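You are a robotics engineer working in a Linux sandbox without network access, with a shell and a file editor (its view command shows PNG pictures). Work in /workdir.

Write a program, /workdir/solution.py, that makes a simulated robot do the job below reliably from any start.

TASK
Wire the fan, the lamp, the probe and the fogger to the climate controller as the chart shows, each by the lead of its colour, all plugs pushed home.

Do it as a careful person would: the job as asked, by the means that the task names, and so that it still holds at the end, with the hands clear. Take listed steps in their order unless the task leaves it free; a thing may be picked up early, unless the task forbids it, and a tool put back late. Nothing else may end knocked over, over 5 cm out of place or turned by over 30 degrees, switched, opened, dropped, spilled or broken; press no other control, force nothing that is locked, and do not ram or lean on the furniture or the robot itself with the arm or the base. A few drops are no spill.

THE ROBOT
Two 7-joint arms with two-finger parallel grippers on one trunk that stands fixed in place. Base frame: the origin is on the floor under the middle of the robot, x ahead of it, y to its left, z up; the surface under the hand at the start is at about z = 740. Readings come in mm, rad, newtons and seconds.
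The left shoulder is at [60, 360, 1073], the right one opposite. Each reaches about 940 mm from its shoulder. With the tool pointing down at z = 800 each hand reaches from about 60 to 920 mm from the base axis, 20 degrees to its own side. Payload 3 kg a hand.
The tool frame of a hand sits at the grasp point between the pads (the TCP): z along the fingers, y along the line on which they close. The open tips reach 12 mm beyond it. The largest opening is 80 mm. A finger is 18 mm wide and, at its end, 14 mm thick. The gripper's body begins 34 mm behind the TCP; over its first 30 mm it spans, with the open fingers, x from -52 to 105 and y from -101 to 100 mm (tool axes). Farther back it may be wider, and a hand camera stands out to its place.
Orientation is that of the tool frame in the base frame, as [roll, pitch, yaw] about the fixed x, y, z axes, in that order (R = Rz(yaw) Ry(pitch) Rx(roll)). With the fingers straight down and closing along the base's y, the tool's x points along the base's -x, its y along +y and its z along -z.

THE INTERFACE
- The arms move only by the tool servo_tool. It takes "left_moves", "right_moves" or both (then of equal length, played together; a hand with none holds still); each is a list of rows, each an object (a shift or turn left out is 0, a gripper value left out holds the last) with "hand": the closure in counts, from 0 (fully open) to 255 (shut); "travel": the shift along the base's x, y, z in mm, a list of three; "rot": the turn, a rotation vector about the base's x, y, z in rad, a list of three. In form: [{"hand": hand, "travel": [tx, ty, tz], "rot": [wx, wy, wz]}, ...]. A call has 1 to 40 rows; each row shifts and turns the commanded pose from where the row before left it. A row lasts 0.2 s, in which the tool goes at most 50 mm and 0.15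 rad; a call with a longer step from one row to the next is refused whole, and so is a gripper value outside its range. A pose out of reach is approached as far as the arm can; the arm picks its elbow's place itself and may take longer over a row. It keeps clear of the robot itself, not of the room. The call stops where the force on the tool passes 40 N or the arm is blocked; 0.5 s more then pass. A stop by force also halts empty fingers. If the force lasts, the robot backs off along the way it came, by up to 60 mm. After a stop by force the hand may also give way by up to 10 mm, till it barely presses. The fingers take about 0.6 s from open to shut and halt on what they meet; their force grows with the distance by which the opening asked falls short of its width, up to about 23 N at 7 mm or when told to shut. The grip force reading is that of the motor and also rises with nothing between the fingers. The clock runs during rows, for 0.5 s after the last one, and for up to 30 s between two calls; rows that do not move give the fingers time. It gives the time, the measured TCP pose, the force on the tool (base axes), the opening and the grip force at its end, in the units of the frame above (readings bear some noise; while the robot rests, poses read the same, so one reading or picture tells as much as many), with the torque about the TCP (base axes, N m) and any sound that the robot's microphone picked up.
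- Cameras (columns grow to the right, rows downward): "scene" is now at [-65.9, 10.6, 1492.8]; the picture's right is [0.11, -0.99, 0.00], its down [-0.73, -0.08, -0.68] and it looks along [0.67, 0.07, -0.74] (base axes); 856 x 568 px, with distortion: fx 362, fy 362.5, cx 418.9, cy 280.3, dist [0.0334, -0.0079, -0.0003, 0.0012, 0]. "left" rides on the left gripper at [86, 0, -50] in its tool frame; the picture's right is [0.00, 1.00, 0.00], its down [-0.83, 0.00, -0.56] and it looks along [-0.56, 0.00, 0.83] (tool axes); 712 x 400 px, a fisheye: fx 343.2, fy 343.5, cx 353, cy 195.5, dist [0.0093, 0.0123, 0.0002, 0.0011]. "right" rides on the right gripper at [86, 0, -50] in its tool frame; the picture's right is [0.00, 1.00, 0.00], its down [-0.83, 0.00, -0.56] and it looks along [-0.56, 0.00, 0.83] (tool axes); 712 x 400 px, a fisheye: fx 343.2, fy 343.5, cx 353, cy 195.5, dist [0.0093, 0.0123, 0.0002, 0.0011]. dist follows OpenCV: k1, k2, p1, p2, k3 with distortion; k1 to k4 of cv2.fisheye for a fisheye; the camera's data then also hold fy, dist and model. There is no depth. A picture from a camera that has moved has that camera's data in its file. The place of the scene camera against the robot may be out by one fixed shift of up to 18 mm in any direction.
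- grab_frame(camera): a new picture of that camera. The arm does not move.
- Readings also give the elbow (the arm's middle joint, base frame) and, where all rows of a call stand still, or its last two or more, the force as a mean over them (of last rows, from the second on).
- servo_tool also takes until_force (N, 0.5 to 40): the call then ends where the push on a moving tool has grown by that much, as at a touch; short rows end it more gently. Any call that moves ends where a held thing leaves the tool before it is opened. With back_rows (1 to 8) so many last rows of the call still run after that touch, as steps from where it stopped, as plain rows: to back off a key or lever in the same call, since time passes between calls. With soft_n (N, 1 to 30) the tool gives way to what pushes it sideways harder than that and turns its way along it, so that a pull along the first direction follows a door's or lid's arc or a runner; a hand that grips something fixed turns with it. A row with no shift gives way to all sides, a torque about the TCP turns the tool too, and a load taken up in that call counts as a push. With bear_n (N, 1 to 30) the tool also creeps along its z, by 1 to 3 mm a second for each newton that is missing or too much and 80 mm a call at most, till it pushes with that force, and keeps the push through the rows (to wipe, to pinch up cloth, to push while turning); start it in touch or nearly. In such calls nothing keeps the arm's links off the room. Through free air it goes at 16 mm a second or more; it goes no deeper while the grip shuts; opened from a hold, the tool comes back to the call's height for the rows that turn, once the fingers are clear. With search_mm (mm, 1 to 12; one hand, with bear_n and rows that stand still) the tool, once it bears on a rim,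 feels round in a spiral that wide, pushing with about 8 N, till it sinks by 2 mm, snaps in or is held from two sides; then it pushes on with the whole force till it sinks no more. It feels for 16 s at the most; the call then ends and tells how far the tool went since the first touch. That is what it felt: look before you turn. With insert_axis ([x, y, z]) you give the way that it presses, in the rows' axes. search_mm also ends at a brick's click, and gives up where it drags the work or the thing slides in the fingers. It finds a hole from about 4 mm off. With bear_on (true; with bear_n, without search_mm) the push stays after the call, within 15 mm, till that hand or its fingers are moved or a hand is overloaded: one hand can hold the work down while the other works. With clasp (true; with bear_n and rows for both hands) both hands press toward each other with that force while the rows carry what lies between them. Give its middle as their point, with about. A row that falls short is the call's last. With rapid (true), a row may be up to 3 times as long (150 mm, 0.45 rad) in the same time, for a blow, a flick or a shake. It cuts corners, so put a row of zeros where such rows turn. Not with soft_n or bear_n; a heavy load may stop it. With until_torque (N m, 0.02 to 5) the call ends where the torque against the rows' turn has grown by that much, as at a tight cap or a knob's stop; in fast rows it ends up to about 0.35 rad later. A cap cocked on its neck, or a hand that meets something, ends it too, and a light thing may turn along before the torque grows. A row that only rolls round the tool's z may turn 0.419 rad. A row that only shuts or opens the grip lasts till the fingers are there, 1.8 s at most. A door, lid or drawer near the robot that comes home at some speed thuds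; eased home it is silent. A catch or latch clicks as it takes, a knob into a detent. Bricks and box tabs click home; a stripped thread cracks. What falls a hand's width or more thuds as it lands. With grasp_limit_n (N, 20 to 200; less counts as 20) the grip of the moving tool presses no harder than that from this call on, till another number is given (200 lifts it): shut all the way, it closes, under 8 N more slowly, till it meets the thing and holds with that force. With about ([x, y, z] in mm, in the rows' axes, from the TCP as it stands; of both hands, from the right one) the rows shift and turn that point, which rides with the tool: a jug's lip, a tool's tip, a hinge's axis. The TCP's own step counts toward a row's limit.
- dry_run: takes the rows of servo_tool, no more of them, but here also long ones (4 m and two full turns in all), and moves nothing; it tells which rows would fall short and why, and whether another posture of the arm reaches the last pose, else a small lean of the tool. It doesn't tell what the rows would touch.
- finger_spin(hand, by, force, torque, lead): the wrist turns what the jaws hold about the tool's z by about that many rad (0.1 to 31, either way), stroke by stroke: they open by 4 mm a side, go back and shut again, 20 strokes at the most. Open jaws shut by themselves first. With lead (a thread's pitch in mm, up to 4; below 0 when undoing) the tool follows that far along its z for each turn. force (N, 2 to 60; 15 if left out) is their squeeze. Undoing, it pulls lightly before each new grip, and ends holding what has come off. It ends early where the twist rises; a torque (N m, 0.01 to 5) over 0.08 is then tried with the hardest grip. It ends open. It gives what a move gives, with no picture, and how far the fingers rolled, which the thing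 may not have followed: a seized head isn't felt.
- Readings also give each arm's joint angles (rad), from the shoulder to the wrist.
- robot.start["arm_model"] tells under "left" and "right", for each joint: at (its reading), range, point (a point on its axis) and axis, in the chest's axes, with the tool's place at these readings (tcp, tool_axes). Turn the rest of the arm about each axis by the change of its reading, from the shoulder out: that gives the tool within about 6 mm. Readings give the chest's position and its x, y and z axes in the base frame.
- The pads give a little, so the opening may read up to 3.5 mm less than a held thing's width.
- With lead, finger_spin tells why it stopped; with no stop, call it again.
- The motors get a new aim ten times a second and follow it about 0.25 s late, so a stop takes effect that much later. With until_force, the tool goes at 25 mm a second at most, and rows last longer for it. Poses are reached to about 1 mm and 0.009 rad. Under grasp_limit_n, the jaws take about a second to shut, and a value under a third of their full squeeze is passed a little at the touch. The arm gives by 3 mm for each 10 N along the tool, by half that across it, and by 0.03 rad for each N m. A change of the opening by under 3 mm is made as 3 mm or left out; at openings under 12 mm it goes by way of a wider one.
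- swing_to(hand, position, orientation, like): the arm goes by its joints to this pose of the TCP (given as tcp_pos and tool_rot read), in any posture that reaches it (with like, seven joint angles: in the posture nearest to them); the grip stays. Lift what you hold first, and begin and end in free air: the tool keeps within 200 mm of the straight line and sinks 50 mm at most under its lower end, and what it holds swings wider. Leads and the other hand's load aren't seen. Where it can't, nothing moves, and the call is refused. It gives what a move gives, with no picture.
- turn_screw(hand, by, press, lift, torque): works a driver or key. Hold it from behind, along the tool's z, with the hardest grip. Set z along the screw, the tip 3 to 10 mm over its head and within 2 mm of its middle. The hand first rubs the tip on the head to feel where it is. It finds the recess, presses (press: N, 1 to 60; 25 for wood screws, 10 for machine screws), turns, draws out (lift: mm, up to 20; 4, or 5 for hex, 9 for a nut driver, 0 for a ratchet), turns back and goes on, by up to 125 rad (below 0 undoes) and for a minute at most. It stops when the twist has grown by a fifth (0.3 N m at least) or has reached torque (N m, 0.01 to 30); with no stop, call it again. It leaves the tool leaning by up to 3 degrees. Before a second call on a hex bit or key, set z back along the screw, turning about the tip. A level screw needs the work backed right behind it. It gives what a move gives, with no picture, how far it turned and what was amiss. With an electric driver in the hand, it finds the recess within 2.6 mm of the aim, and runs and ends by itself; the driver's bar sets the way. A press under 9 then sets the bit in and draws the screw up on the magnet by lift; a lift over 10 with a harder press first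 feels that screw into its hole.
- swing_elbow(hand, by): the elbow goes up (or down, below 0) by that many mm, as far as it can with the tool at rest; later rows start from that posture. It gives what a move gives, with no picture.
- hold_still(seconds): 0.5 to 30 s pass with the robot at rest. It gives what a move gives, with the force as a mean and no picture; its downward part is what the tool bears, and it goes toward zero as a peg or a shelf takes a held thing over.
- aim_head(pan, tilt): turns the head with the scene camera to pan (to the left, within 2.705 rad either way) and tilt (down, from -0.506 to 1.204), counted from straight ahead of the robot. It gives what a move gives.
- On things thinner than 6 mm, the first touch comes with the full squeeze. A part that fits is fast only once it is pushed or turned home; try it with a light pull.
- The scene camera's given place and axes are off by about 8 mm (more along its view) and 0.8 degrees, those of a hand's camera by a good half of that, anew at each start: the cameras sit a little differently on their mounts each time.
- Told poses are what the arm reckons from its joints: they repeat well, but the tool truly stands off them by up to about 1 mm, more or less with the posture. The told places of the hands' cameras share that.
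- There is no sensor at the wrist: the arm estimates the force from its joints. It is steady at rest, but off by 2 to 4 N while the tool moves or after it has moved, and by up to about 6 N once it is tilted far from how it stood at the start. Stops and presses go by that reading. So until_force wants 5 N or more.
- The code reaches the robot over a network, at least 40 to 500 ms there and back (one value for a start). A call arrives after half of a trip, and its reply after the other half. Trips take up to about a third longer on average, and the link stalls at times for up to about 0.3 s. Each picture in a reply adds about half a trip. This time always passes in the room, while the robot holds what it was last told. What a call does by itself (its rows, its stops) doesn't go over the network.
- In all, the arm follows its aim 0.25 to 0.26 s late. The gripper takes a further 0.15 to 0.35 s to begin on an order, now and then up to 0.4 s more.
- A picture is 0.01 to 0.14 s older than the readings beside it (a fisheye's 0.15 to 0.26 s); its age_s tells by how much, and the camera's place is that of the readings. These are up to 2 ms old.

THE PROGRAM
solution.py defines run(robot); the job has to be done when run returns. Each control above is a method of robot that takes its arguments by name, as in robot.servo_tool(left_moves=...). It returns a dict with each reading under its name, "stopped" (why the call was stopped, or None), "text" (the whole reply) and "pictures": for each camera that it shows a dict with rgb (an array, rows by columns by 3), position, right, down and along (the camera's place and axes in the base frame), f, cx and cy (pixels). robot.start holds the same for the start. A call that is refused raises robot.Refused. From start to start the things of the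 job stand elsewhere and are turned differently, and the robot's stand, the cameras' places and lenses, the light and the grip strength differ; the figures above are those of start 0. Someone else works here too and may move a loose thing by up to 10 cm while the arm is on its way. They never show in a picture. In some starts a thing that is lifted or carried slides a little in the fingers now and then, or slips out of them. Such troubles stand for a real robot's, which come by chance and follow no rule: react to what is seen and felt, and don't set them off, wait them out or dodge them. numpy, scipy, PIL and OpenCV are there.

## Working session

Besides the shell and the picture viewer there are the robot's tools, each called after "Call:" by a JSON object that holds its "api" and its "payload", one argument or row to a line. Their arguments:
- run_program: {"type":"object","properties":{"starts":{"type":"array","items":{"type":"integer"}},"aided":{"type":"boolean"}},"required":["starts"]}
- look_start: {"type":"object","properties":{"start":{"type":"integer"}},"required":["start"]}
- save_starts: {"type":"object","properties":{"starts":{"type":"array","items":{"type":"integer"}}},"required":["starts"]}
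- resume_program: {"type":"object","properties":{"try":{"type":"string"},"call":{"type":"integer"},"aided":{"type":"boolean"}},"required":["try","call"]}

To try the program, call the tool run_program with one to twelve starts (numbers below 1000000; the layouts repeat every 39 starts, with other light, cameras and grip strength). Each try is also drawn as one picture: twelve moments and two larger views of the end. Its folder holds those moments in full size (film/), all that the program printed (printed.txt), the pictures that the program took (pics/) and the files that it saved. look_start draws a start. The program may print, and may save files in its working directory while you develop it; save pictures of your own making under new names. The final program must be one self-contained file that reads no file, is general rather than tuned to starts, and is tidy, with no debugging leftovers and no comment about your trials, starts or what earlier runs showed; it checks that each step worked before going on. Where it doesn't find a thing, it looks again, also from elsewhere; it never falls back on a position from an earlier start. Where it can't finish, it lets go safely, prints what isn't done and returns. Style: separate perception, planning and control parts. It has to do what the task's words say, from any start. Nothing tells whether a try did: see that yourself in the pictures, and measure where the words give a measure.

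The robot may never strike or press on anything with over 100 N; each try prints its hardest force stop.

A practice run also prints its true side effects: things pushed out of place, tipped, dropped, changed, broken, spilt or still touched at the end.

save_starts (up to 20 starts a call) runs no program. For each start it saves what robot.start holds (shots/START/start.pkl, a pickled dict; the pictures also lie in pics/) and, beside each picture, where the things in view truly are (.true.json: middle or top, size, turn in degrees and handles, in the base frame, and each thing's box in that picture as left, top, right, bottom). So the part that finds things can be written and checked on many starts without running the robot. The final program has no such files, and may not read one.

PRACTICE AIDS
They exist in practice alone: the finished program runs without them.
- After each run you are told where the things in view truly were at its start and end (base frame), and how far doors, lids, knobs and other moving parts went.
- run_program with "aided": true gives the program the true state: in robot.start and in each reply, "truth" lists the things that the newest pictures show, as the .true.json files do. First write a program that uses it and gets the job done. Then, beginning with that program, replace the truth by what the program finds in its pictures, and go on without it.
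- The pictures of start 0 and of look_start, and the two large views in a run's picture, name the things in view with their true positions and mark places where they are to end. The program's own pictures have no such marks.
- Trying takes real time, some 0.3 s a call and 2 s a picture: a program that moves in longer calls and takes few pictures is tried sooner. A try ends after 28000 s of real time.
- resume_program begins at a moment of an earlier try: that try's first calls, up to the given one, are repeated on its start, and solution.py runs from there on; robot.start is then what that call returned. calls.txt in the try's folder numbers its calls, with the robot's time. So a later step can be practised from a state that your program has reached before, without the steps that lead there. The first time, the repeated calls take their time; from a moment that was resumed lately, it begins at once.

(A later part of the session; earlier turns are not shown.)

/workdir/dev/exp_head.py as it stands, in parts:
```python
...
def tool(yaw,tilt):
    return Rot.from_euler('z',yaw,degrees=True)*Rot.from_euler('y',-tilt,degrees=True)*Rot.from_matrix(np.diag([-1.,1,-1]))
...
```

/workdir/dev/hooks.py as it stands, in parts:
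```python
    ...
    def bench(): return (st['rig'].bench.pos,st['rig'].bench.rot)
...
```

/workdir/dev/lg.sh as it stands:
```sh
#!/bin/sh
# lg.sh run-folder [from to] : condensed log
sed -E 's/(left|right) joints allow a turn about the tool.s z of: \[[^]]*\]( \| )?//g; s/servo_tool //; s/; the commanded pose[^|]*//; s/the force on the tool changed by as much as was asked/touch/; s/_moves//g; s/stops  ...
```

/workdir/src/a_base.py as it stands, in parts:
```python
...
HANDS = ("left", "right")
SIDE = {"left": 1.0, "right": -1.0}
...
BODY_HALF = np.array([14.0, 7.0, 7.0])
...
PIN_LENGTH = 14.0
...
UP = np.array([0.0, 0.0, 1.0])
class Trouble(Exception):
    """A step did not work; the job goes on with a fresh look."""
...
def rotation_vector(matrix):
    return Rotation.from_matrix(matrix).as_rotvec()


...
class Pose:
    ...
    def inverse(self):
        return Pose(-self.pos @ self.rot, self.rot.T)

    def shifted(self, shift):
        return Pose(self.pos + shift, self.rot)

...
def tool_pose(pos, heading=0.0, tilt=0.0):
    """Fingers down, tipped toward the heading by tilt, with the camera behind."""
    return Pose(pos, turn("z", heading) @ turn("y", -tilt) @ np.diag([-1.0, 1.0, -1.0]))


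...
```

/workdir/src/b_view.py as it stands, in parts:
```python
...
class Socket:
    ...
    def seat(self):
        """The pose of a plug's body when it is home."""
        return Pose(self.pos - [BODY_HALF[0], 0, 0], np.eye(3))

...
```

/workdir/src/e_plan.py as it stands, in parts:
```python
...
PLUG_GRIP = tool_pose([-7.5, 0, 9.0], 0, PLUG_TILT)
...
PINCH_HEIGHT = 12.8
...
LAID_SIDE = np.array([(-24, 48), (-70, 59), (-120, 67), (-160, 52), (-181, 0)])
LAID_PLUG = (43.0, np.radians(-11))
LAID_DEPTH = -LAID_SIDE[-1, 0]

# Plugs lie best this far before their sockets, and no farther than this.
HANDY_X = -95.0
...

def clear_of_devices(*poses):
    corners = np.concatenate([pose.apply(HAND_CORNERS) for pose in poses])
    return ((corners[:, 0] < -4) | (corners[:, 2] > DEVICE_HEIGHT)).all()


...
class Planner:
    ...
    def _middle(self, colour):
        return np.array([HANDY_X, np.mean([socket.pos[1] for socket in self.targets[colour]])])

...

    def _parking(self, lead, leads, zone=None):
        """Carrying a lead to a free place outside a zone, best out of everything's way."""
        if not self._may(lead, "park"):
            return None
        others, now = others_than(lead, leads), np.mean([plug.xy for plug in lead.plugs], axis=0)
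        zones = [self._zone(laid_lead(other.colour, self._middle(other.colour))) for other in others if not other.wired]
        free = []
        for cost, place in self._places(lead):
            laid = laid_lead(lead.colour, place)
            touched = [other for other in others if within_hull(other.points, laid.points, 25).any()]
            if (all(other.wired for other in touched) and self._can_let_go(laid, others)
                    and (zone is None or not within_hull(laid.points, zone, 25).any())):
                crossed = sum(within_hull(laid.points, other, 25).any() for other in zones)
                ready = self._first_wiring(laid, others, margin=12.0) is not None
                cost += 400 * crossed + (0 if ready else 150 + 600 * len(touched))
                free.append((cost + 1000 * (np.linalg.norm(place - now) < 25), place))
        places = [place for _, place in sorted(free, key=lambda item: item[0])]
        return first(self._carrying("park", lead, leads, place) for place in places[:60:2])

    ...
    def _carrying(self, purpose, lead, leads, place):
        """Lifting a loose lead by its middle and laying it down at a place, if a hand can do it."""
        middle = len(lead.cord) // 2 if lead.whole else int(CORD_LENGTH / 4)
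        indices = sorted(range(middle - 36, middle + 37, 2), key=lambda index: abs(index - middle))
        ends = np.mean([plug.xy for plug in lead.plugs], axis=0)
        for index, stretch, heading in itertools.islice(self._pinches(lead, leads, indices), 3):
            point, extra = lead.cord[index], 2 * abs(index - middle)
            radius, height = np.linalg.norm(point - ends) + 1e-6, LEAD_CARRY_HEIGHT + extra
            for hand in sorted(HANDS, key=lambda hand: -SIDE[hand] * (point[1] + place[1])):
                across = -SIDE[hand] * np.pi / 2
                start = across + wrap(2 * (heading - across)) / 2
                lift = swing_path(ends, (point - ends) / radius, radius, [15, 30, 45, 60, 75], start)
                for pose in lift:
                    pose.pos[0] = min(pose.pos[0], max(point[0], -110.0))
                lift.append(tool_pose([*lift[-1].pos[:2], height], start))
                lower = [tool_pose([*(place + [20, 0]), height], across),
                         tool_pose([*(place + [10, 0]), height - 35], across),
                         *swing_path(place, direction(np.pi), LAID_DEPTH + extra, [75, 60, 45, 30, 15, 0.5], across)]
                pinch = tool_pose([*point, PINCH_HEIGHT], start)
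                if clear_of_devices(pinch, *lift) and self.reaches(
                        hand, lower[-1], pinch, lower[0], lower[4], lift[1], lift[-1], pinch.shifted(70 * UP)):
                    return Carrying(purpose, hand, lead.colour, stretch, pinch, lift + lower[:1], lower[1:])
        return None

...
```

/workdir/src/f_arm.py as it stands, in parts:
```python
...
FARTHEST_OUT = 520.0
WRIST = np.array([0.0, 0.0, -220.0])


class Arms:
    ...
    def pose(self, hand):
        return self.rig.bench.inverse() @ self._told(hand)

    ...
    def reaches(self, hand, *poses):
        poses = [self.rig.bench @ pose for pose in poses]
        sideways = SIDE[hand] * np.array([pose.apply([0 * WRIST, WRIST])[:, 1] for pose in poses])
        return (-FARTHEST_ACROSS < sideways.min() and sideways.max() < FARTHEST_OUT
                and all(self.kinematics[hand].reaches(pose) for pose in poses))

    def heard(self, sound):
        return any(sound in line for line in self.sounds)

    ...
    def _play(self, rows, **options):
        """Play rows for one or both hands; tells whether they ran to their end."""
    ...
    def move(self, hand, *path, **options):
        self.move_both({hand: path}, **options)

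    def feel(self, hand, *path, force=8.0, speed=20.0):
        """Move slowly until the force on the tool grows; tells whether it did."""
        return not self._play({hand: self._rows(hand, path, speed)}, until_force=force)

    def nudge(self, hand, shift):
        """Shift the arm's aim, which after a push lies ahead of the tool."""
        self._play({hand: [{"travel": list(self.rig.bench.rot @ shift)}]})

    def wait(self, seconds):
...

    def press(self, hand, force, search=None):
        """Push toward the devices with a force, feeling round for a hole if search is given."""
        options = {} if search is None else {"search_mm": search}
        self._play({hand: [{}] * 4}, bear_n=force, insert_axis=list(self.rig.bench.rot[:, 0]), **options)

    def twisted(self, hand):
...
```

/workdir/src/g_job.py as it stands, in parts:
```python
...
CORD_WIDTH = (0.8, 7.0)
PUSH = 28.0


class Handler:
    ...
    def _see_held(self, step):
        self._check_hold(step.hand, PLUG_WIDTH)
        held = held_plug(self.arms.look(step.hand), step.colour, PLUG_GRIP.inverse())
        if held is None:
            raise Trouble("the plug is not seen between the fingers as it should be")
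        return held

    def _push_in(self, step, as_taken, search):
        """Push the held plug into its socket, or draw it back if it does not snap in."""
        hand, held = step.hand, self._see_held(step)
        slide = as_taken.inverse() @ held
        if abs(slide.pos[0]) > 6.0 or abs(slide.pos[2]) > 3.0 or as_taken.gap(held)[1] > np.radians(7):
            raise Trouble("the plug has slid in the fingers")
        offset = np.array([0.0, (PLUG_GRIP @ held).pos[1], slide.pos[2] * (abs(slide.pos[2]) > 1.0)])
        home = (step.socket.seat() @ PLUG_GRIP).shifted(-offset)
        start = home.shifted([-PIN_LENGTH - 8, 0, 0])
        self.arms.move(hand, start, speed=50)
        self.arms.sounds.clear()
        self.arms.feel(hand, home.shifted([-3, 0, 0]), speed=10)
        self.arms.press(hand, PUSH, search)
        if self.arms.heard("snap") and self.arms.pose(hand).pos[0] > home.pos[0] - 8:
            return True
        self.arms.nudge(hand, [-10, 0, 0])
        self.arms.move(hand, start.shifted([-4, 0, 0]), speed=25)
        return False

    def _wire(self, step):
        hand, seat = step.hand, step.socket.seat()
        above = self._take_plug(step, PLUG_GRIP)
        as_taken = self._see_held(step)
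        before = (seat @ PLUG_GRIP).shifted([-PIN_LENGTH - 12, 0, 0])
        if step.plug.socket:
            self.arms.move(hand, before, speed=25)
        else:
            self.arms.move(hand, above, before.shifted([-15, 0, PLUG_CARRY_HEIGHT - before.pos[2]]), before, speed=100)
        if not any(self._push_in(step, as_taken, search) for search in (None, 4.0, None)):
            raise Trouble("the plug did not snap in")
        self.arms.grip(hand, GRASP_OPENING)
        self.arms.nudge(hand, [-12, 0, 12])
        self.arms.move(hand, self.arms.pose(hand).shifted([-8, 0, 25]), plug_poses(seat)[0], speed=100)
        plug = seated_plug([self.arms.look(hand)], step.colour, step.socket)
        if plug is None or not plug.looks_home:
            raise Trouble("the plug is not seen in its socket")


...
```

```bash
cd /workdir && W=330 dev/lg.sh 020_start10 264 312 | sed -E 's/E[lr]\[[^]]*\]J\[[^]]*\]//'; echo; W=300 dev/lg.sh 020_start11 292 302| sed -E 's/E[lr]\[[^]]*\]J\[[^]]*\]//'; cat runs/021_start10/printed.txt | head -50; cat dev/pull_test.py
```

```text
264 539.7 {'right': 7, 'until_force': 8.0} ([645.0, -235.4, 756.7], [-2.2, 1.7, -0.5], 24.7)   
265 541.1 {'right': 1} ([644.9, -235.5, 756.7], [-2.2, 1.8, -0.6], 13.4)   
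266 grab right
## taken green [ 3.7  1.  -0.4] [0.4] nominal err [-0.1 -0.8  0.7 -0.9]
267 545.2 {'right': 13} ([687.7, -244.7, 781.4], [-1.7, 3.1, -2.2], 13.2)   
268 grab right
## slide green [ 0.2  0.5 -0.3] [-0.3] nominal err [-0.8 -0.6  0.4 -0.6]
269 546.9 {'right': 2} ([691.3, -246.2, 781.2], [-2.0, 2.6, -1.7], 13.2)   
270 549.2 {'right': 10, 'until_force': 8.0} ([699.9, -246.0, 781.5], [-2.1, 2.6, -1.2], 13.2)  STOP stopped in row 7 (right hand): touch
271 550.8 {'right': 4, 'bear_n': 28.0} ([707.8, -245.7, 781.8], [-20.2, 0.6, 2.8], 13.2)   
272 551.9 {'right': 1} ([704.5, -245.7, 781.6], [0.8, 3.5, -3.5], 13.2)   
273 553.7 {'right': 5} ([686.5, -246.3, 781.5], [-1.7, 2.6, -1.5], 13.2)   
274 grab right
## slide green [ 0.4  0.3 -1. ] [-3.3] nominal err [-1.  -0.2  1.5  0.4]
275 555.5 {'right': 2} ([691.3, -246.6, 780.6], [-2.3, 1.5, -1.0], 13.2)   
276 558.4 {'right': 10, 'until_force': 8.0} ([705.9, -245.8, 781.3], [-2.1, 0.7, -1.2], 13.2)  STOP stopped in row 10 (right hand): touch
277 575.8 {'right': 4, 'bear_n': 28.0, 'search_mm': 4.0} ([708.3, -246.3, 785.0], [-12.8, 2.4, -0.1], 13.2)   the right tool went since the first touch: [2.5, -0.5, 3.7]
278 576.8 {'right': 1} ([701.6, -247.0, 785.5], [-1.2, 4.0, -2.1], 13.2)   
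279 578.5 {'right': 4} ([687.8, -246.4, 781.5], [-1.8, 1.7, -1.0], 13.2)   
280 grab right
## slide green [-1.3  0.6 -2. ] [2.8] nominal err [ 0.2 -0.4  2.4  0.3]
281 580.3 {'right': 2} ([690.9, -245.9, 783.5], [-1.7, 2.3, -1.0], 13.2)   
282 582.4 {'right': 10, 'until_force': 8.0} ([699.6, -245.6, 782.9], [-3.1, 3.2, -1.1], 13.2)  STOP stopped in row 6 (right hand): touch
283 584.0 {'right': 4, 'bear_n': 28.0} ([709.3, -245.7, 784.4], [-13.1, 1.9, 2.2], 13.2)   
284 585.1 {'right': 1} ([703.0, -245.8, 784.1], [-1.9, 3.5, -0.2], 13.2)   
285 586.9 {'right': 5} ([687.4, -246.4, 783.2], [-1.5, 2.5, -3.4], 13.2)   
## !! green lead, wire: the plug did not snap in
286 590.4 {'right': 12, 'until_force': 15} ([639.3, -246.6, 782.8], [-2.3, 1.4, -1.4], 13.2)   
287 592.7 {'right': 7, 'until_force': 8.0} ([639.0, -246.7, 759.3], [-1.7, 1.9, 1.5], 13.2)   
288 598.5 {'right': 1} ([639.0, -246.7, 757.8], [-1.3, 2.1, -1.5], 24.2)   
289 602.1 {'right': 11} ([584.6, -168.7, 1039.9], [-0.6, -0.5, -0.5], 24.2)   
290 604.3 swing_to {'hand': 'right'} ([584.5, -168.6, 1040.1], [-1.1, -0.2, -0.1], 24.2)   
291 606.9 {'left': 9, 'right': 9} ([584.4, 230.9, 1040.4], [-1.5, 1.2, 0.4], 79.9) ([585.5, -168.5, 1039.8], [-0.6, 0.6, 0.2], 79.9)  Er[ 198 -315 1365]J[ 17 12  1 106  5 77 17]  
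292 grab left
293 grab right
294 610.8 {'left': 10, 'right': 10} ([449.7, 500.0, 1039.1], [-2.7, -0.2, 1.1], 79.9) ([449.3, -500.2, 1040.5], [-1.4, -0.4, -0.3], 79.9)  Er[ 65 -383 1399]J[ -1 -13 -16 135 -8 72 -13]  
295 grab left
296 grab right
## [13] call 296 views 4 plan 0.0s wire right green [ -87.8 -277.6] -42 -> -276 | r20 y20 g11 b20
## over -0.1 -0.4 0.1 0.1 -0.1 0.1 0.3
297 617.5 {'right': 16} ([617.4, -218.8, 816.2], [-2.1, 0.7, -0.6], 24.0)   
298 grab right
## near green (array([ 0.7, -0.2,  0. ]), -2.0, 0.8) err [-0.1  0.4  0.   0.5]
299 620.3 {'right': 6} ([642.3, -241.4, 815.8], [-2.9, 0.7, -0.6], 24.0)   
300 621.9 {'right': 4} ([642.9, -241.4, 773.6], [-2.3, 0.9, -0.1], 24.0)   
301 624.4 {'right': 8, 'until_force': 8.0} ([641.8, -240.9, 756.5], [-2.3, 0.8, -0.3], 24.0)   
302 625.8 {'right': 1} ([641.7, -240.9, 756.4], [-2.4, 0.8, -0.4], 13.4)   
303 grab right
## taken green [4.7 1.  0.3] [0.4] nominal err [-1.4 -0.6  0.4 -0.4]
304 629.8 {'right': 13} ([687.6, -244.6, 781.2], [-2.0, 2.7, -0.4], 13.4)   
305 grab right
## slide green [ 0.6  0.7 -0.2] [-0.8] nominal err [-1.9 -0.6  0.2  0. ]
306 631.6 {'right': 2} ([690.8, -246.0, 781.1], [-2.6, 2.0, -2.1], 13.4)   
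307 634.6 {'right': 10, 'until_force': 8.0} ([707.2, -245.9, 781.1], [-0.7, 2.1, -0.8], 13.4)  STOP stopped in row 10 (right hand): touch
308 636.2 {'right': 4, 'bear_n': 28.0} ([712.2, -246.0, 781.0], [-25.0, 2.8, 3.9], 13.4)   heard: snap
309 638.1 {'right': 1} ([712.1, -246.0, 780.9], [-2.5, 3.0, -0.1], 24.5)   
310 639.1 {'right': 1} ([707.5, -246.5, 793.4], [-2.1, 2.2, -1.4], 24.5)   
311 641.6 {'right': 8} ([680.9, -244.4, 842.5], [-1.5, 1.3, -1.1], 24.5)   
312 grab right
## seat green -276 [-0.5  0.2 -0.2] true [-0.1  0.4  0.5  0. ]

292 grab right
## taken green [ 5.5 -0.1 -0.5] [1.2] nominal err [-0.3  0.1  0.3  0.9]
293 554.2 {'right': 9} ([738.3, -244.3, 781.8], [1.0, 0.7, 1.0], 13.3)   
294 grab right
## slide green [-0.1 -0.1  0.3] [-0.6] nominal err [-0.2  0.7 -0.2  1. ]
295 555.4 {'right': 2} ([742.9, -245.2, 780.6], [-0.5, 0.8, 0.7], 13.3)   
296 558.2 {'right': 10, 'until_force': 8.0} ([758.2, -244.8, 781.1], [-0.4, 1.2, 1.4], 13.3)  STOP stopped in row 10 (right hand): touch
297 559.4 {'right': 4, 'bear_n': 28.0} ([762.5, -244.9, 781.4], [-2.4, 1.2, 1.6], 13.3)  STOP stopped in row 3 (right hand): the force on the tool passed its limit at 40 N (the readings are from after the stop)| | stopped in row 3 (right hand): the force 
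298 561.2 {'right': 1} ([762.7, -244.8, 781.5], [-1.1, 0.9, 3.3], 24.2)   
299 562.7 {'right': 1} ([750.8, -244.8, 793.9], [0.0, 1.3, 1.3], 24.2)   
300 564.9 {'right': 8} ([731.8, -245.4, 842.2], [0.1, 0.9, 0.1], 24.2)   
301 grab right
## seat green -275 [-1.8 -0.1 -0.1] true [2.2 0.1 0.3 0.3]
302 567.5 {'right': 9} ([636.5, -169.9, 1040.4], [1.0, 0.0, -0.1], 24.2)   
start [691.5, -246.1, 781.2] [-179.9   27.9  179.9] [-2.0, 2.6, -1.7] None []
0 [697.1, -246.2, 780.8] [-179.9   27.9  179.8] [-2.8, 1.4, -0.9] None []
0 [698.9, -245.7, 781.1] [-179.9   27.9  179.9] [-2.7, 2.2, -1.8] None []
1 [699.8, -245.6, 781.4] [-179.9   27.9  179.9] [-6.8, 2.3, -0.3] None []
2 [702.2, -246.0, 782.0] [-179.9   27.9  180. ] [-5.7, 3.1, -0.7] None []
3 [705.0, -245.8, 782.0] [-179.9   27.9  179.8] [-4.9, 2.3, -0.7] None []
4 [706.2, -245.7, 782.1] [-179.9   27.9  179.9] [-7.4, 2.3, -0.4] None []
5 [707.0, -245.9, 782.1] [-179.9   27.8  180. ] [-10.6, 3.0, 0.8] None []
6 [707.5, -245.9, 782.0] [-179.9   27.7  180. ] [-13.8, 3.0, 1.4] None []
7 [708.2, -245.5, 782.2] [-179.8   27.6  179.9] [-18.2, 1.6, 2.1] None []
8 [710.4, -245.6, 781.8] [-179.8   27.5  179.9] [-17.6, 0.8, 2.5] None []
9 [712.4, -245.7, 781.7] [-179.8   27.5  180. ] [-17.3, 0.7, 2.3] None ['heard: snap']
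10 [712.5, -245.6, 781.8] [-179.8   27.3  180. ] [-24.5, -0.1, 4.1] None []
11 [712.6, -245.6, 781.8] [-179.8   27.4  180. ] [-29.0, -0.5, 6.0] None []
12 [713.2, -245.5, 782.1] [-179.9   27.6 -180. ] [-34.1, 0.2, 5.2] None []
13 [714.3, -245.5, 782.3] [-179.9   28.   180. ] [-41.1, -1.1, 5.6] None []
def run(robot):
    robot=Logged(robot); h='right'
    def show(o,t): print(t,o[h+'_tcp_pos'],np.degrees(o[h+'_tool_rot']),o[h+'_ft_force'],o['stopped'] and o['stopped'][:40],[l for l in o['text'].splitlines() if l.startswith('heard')])
    show(robot.start,'start')
    show(robot.servo_tool(right_moves=[{'travel':[2,0,0]}]*3+[{},{}]),0)
    for k in range(14):
        o=robot.servo_tool(right_moves=[{'travel':[2,0,0]},{},{}]); show(o,k)
        if o['stopped']: break
```

```bash
cd /workdir && grep -h "^## seat" runs/020_*/log.txt runs/015_*/log.txt | python -c "
import sys,re
import numpy as np
R=[]
for l in sys.stdin:
    v=re.findall(r'\[([^\]]*)\]',l)
    if len(v)==2:
        a=np.array(v[0].split(),float); b=np.array(v[1].split(),float); R.append((l.split()[2],a[0],-b[0],a[1],a[2],-b[2]))
R.sort(key=lambda r:r[1])
print(len(R))
for r in R[:14]+R[-5:]: print(r)
e=np.array([r[1]-r[2] for r in R]); print('err',e.mean(),e.std(),e.min(),e.max())
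R.sort(key=lambda r:r[2])
for r in R[:14]: print(r)
"; grep -h "^## over" runs/020_*/log.txt | tr ' ' '\n' | grep -E '^-?[0-9]' | sort -n | uniq -c | awk '{printf "%s:%s ",$2,$1}'; grep -n "^297" runs/020_start11/log.txt | cut -c 200-900
```

```text
139
('yellow', np.float64(-2.2), np.float64(-0.3), np.float64(0.0), np.float64(-0.1), np.float64(-0.3))
('yellow', np.float64(-2.1), np.float64(-1.0), np.float64(-0.5), np.float64(-0.4), np.float64(-1.2))
('yellow', np.float64(-2.0), np.float64(0.5), np.float64(0.1), np.float64(-0.2), np.float64(0.2))
('yellow', np.float64(-1.9), np.float64(-0.6), np.float64(0.0), np.float64(-0.0), np.float64(0.9))
('blue', np.float64(-1.8), np.float64(-0.9), np.float64(-0.0), np.float64(-0.3), np.float64(-1.2))
('green', np.float64(-1.8), np.float64(-2.2), np.float64(-0.1), np.float64(-0.1), np.float64(-0.3))
('green', np.float64(-1.8), np.float64(-0.4), np.float64(0.8), np.float64(-0.1), np.float64(0.3))
('red', np.float64(-1.7), np.float64(-1.4), np.float64(-0.3), np.float64(-0.1), np.float64(-0.2))
('green', np.float64(-1.6), np.float64(-0.9), np.float64(0.1), np.float64(-0.1), np.float64(0.0))
('green', np.float64(-1.5), np.float64(-1.2), np.float64(-0.4), np.float64(-0.3), np.float64(-1.2))
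('green', np.float64(-1.4), np.float64(-0.6), np.float64(0.4), np.float64(-0.1), np.float64(-0.2))
('blue', np.float64(-1.3), np.float64(0.6), np.float64(0.1), np.float64(-0.1), np.float64(0.3))
('green', np.float64(-1.2), np.float64(-0.2), np.float64(-1.1), np.float64(-0.1), np.float64(-0.2))
('green', np.float64(-1.2), np.float64(0.4), np.float64(0.4), np.float64(-0.3), np.float64(-0.3))
('red', np.float64(1.9), np.float64(-0.1), np.float64(0.1), np.float64(-1.9), np.float64(0.1))
('red', np.float64(2.1), np.float64(1.0), np.float64(0.3), np.float64(-1.5), np.float64(-0.1))
('yellow', np.float64(2.2), np.float64(0.6), np.float64(0.3), np.float64(-1.6), np.float64(-0.4))
('yellow', np.float64(2.5), np.float64(1.5), np.float64(-0.5), np.float64(-0.2), np.float64(0.9))
('yellow', np.float64(2.9), np.float64(2.2), np.float64(1.1), np.float64(-1.2), np.float64(0.1))
err -0.06978417266187047 0.9832887612247657 -2.5 2.3
('green', np.float64(-1.8), np.float64(-2.2), np.float64(-0.1), np.float64(-0.1), np.float64(-0.3))
('blue', np.float64(0.5), np.float64(-1.8), np.float64(-0.5), np.float64(0.0), np.float64(-0.1))
('yellow', np.float64(-0.4), np.float64(-1.5), np.float64(1.3), np.float64(-0.0), np.float64(-0.4))
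('blue', np.float64(-0.3), np.float64(-1.5), np.float64(0.0), np.float64(-0.0), np.float64(-0.4))
('yellow', np.float64(-0.1), np.float64(-1.5), np.float64(-3.3), np.float64(0.0), np.float64(0.1))
('red', np.float64(-1.7), np.float64(-1.4), np.float64(-0.3), np.float64(-0.1), np.float64(-0.2))
('green', np.float64(-0.9), np.float64(-1.4), np.float64(-0.1), np.float64(-0.2), np.float64(-0.4))
('blue', np.float64(-0.7), np.float64(-1.4), np.float64(0.2), np.float64(-0.1), np.float64(-0.0))
('yellow', np.float64(-0.6), np.float64(-1.4), np.float64(-0.6), np.float64(-0.2), np.float64(0.0))
('blue', np.float64(-0.7), np.float64(-1.3), np.float64(0.1), np.float64(-0.1), np.float64(-0.1))
('green', np.float64(-1.5), np.float64(-1.2), np.float64(-0.4), np.float64(-0.3), np.float64(-1.2))
('green', np.float64(-0.7), np.float64(-1.2), np.float64(0.7), np.float64(-0.1), np.float64(0.0))
('yellow', np.float64(-0.3), np.float64(-1.2), np.float64(-0.2), np.float64(-0.6), np.float64(-1.1))
('yellow', np.float64(-0.5), np.float64(-1.1), np.float64(0.3), np.float64(-0.1), np.float64(0.1))
-2.5:1 -2.3:1 -2.0:2 -1.8:1 -1.7:4 -1.6:10 -1.5:16 -1.4:13 -1.3:16 -1.2:13 -1.1:17 -1.0:16 -0.9:27 -0.8:24 -0.7:32 -0.6:49 -0.5:56 -0.4:40 -0.3:47 -0.2:50 -0.1:58 -0.0:23 0.0:18 0.1:25 0.2:29 0.3:35 0.4:13 0.5:12 0.6:6 0.7:8 0.8:4 0.9:3 1.0:3 1.1:5 1.3:2 1.4:5 1.5:3 1.6:1 1.7:2 2.1:3 2.2:1 e on the tool passed its limit at 40 N (the readings are from after the stop); the commanded pose is now the measured one right joints allow a turn about the tool's z of: [2.793, -4.712] | heard: snap | stops so far: 1, the hardest at 40 N | stopped in row 3 (right hand): the force on the tool passed its limit at 40 N (the readings are from after the stop); the commanded pose is now the measured one
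```

```bash
cd /workdir && cp -r src src_v2 && python - <<'E'
import re
def sub(f,a,b):
    s=open(f).read(); assert s.count(a)==1,(f,a,s.count(a)); open(f,'w').write(s.replace(a,b))
f='src/f_arm.py'
sub(f,'''WRIST = np.array([0.0, 0.0, -220.0])
''','''WRIST = np.array([0.0, 0.0, -220.0])
NEWTONS_PER_MM = 4.0
''')
sub(f,'''        """Shift the arm's aim, which after a push lies ahead of the tool."""
        self._play({hand: [{"travel": list(self.rig.bench.rot @ shift)}]})
''','''        """Shift the arm's aim, which in a push lies ahead of the tool; tells whether nothing stopped that."""
        return self._play({hand: [{"travel": list(self.rig.bench.rot @ shift)}]})
''')
sub(f,'''    def press(self, hand, force, search=None):
        """Push toward the devices with a force, feeling round for a hole if search is given."""
        options = {} if search is None else {"search_mm": search}
        self._play({hand: [{}] * 4}, bear_n=force, insert_axis=list(self.rig.bench.rot[:, 0]), **options)
''','''    def search(self, hand):
        """Bear lightly toward the devices and feel round for a hole."""
        self._play({hand: [{}] * 4}, bear_n=12.0, search_mm=4.0, insert_axis=list(self.rig.bench.rot[:, 0]))

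    def push(self, hand, force, farthest):
        """Push toward the devices step by step, up to a force or a farthest x, and ease off again."""
        aim = self.pose(hand).pos[0]
        for _ in range(14):
            missing = force + self.rig.bench.rot[:, 0] @ self.reading[f"{hand}_ft_force"]
            if missing < 0 or self.pose(hand).pos[0] > farthest:
                break
            step = min(1.0 + missing / NEWTONS_PER_MM, 4.0)
            aim = aim + step if self.nudge(hand, [step, 0, 0]) else self.pose(hand).pos[0]
        self.nudge(hand, [self.pose(hand).pos[0] + 1.0 - aim, 0, 0])
''')
f='src/g_job.py'
sub(f,'''PUSH = 28.0
''','''PUSHES = (24.0, 30.0, 30.0)
''')
s=open(f).read()
a=s.index('    def _push_in('); b=s.index('    def _wire(')
s=s[:a]+'''    def _push_in(self, step, as_taken, force):
        """Push the held plug into its socket, or draw it back if it does not snap in."""
        hand = step.hand
        mouth, home = insertion_poses(step.socket, as_taken, self._see_held(step))
        self.arms.move(hand, mouth.shifted([-8, 0, 0]), speed=50)
        self.arms.sounds.clear()
        self.arms.feel(hand, mouth.shifted([4, 0, 0]), home.shifted([-4, 0, 0]), home.shifted([2, 0, 0]), speed=10)
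        if force > PUSHES[0] and self.arms.pose(hand).pos[0] < home.pos[0] - 10:
            self.arms.search(hand)
        self.arms.push(hand, force, farthest=home.pos[0] + 6)
        if self.arms.heard("snap") and self.arms.pose(hand).pos[0] > home.pos[0] - 8:
            return True
        self.arms.move(hand, home.shifted([-PIN_LENGTH - 12, 0, 0]), speed=25)
        return False

'''+s[b:]
open(f,'w').write(s)
sub(f,'for search in (None, 4.0, None)):','for force in PUSHES):')
sub(f,'self._push_in(step, as_taken, search)','self._push_in(step, as_taken, force)')
f='src/e_plan.py'
sub(f,'''def clear_of_devices(''','''def insertion_poses(socket, as_taken, held):
    """The hand's poses with the held plug's pin at a socket's mouth, and with the plug home."""
    slide, lie = (as_taken.inverse() @ held).pos, PLUG_GRIP @ held
    pitch = rotation_vector(lie.rot)[1]
    if abs(slide[0]) > 6.0 or abs(slide[2]) > 3.0 or abs(pitch) > np.radians(8):
        raise Trouble("the plug has slid in the fingers")
    rise, droop = slide[2] * (abs(slide[2]) > 1.0), pitch - np.clip(pitch, -0.02, 0.02)
    home = (socket.seat() @ PLUG_GRIP).shifted([0, -lie.pos[1], -rise])
    return home.shifted([-PIN_LENGTH, 0, droop * (BODY_HALF[0] + PIN_LENGTH)]), home


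def clear_of_devices(''')
sub(f,'''                cost += 400 * crossed + (0 if ready else 150 + 600 * len(touched))
''','''                cost += 400 * crossed + (0 if ready else 150 + 600 * len(touched))
                cost += 0 if ready or self._can_fetch(laid) else 2000
''')
sub(f,'''    def _parking(self, lead, leads, zone=None):''','''    def _can_fetch(self, laid):
        """Whether the hand on the side of a lead's sockets can take it up again by its middle."""
        hand = max(HANDS, key=lambda hand: SIDE[hand] * self._middle(laid.colour)[1])
        middle = laid.cord[len(laid.cord) // 2] - [LAID_DOUBT, 0]
        return self.reaches(hand, tool_pose([*middle, PINCH_HEIGHT], -SIDE[hand] * np.pi / 2))

    def _parking(self, lead, leads, zone=None):''')
sub(f,'''LAID_DEPTH = -LAID_SIDE[-1, 0]
''','''LAID_DEPTH = -LAID_SIDE[-1, 0]
LAID_DOUBT = 25.0
''')
sub(f,'''                if clear_of_devices(pinch, *lift) and self.reaches(
                        hand, lower[-1], pinch, lower[0], lower[4], lift[1], lift[-1], pinch.shifted(70 * UP)):
''','''                if clear_of_devices(pinch, *lift) and self.reaches(
                        hand, lower[-1].shifted([-LAID_DOUBT, 0, 0]), lower[-1], pinch, lower[0], lower[4],
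                        lift[1], lift[-1], pinch.shifted(70 * UP)):
''')
E
cat dev/off.py | head -40; ./build.sh; ls runs/020_start1/*.pkl | head -30 | tr '\n' ' '
```

```text
import json,glob,os,pickle,sys,time
src=''.join(open(f).read() for f in sorted(glob.glob('/workdir/src/*.py')))
exec(compile(src,'src','exec'))
np.set_printoptions(precision=1,suppress=True,linewidth=200)
def loadview(path,opening=80):
    path=path.replace('.png',''); d=json.load(open(path+'.json')); d['rgb']=cv2.imread(path+'.png')[:,:,::-1].copy()
    R=Rotation.from_matrix(np.array([d['right'],d['down'],d['along']]).T).as_matrix()
    M=Pose([86,0,-50],Rotation.from_matrix(np.array([[0,1,0],[-.827,0,-.562],[-.562,0,.827]]).T).as_matrix())
    return View('left' if 'left' in os.path.basename(path) else 'right',d,Pose(d['position'],R)@M.inverse(),opening)
def save(im,name='a',sc=1):
    im=np.clip(im,0,255).astype(np.uint8)
    if im.ndim==3: im=im[:,:,::-1]
    cv2.imwrite(f'/workdir/view/{name}.png',cv2.resize(im,None,fx=sc,fy=sc,interpolation=cv2.INTER_LINEAR if sc>=1 else cv2.INTER_AREA))

def unflat(d):
    v=View.__new__(View)
    for k,x in d.items(): setattr(v,k,Pose(*x) if isinstance(x,tuple) else x)
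    v.balanced=white_balance(v.rgb); return v
PAL=np.array([[220,40,40],[230,190,20],[30,150,60],[40,80,220],[200,200,200]])
def draw(table,leads,sc=1):
    im=PAL[table.labels].astype(np.uint8); im[~table.seen]=120
    im=cv2.resize(im,None,fx=sc,fy=sc,interpolation=cv2.INTER_NEAREST)
    px=lambda p:((np.asarray(p)[...,:2]-table.low+.5)[...,::-1]*sc).round().astype(np.int32)
    for l in leads:
        if len(l.cord): cv2.polylines(im,[px(l.cord)],False,(0,0,0) if l.whole else (255,0,255),1)
        for p in l.plugs: cv2.polylines(im,[px(p.pose.apply([[-14,-7,0],[14,-7,0],[24,0,0],[14,7,0],[-14,7,0]]))],True,(255,255,255) if p.socket else (0,0,0),1)
    return im[::-1,::-1]
def offline_planner(d,start=0):
    st=pickle.load(open(f'/workdir/shots/{start}/start.pkl','rb'))
    class R: pass
    r=R(); r.start=st; rig=Rig(); rig.bench=Pose(*d['bench']); arms=Arms(r,rig)
    targets={c:[Socket(p,abs(p[1])<100) for p in ps] for c,ps in d['targets'].items()}
    return Planner(arms.reaches,targets),targets,arms
runs/020_start1/held01.pkl runs/020_start1/held02.pkl runs/020_start1/held03.pkl runs/020_start1/held04.pkl runs/020_start1/held05.pkl runs/020_start1/held06.pkl runs/020_start1/held07.pkl runs/020_start1/held08.pkl runs/020_start1/held09.pkl runs/020_start1/held10.pkl runs/020_start1/held11.pkl runs/020_start1/held12.pkl runs/020_start1/held13.pkl runs/020_start1/held14.pkl runs/020_start1/held15.pkl runs/020_start1/held16.pkl runs/020_start1/held17.pkl runs/020_start1/held18.pkl runs/020_start1/map01.pkl runs/020_start1/map02.pkl runs/020_start1/map03.pkl runs/020_start1/map04.pkl runs/020_start1/map05.pkl runs/020_start1/map06.pkl runs/020_start1/map07.pkl runs/020_start1/map08.pkl runs/020_start1/map09.pkl runs/020_start1/map10.pkl runs/020_start1/map11.pkl runs/020_start1/map12.pkl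 
```

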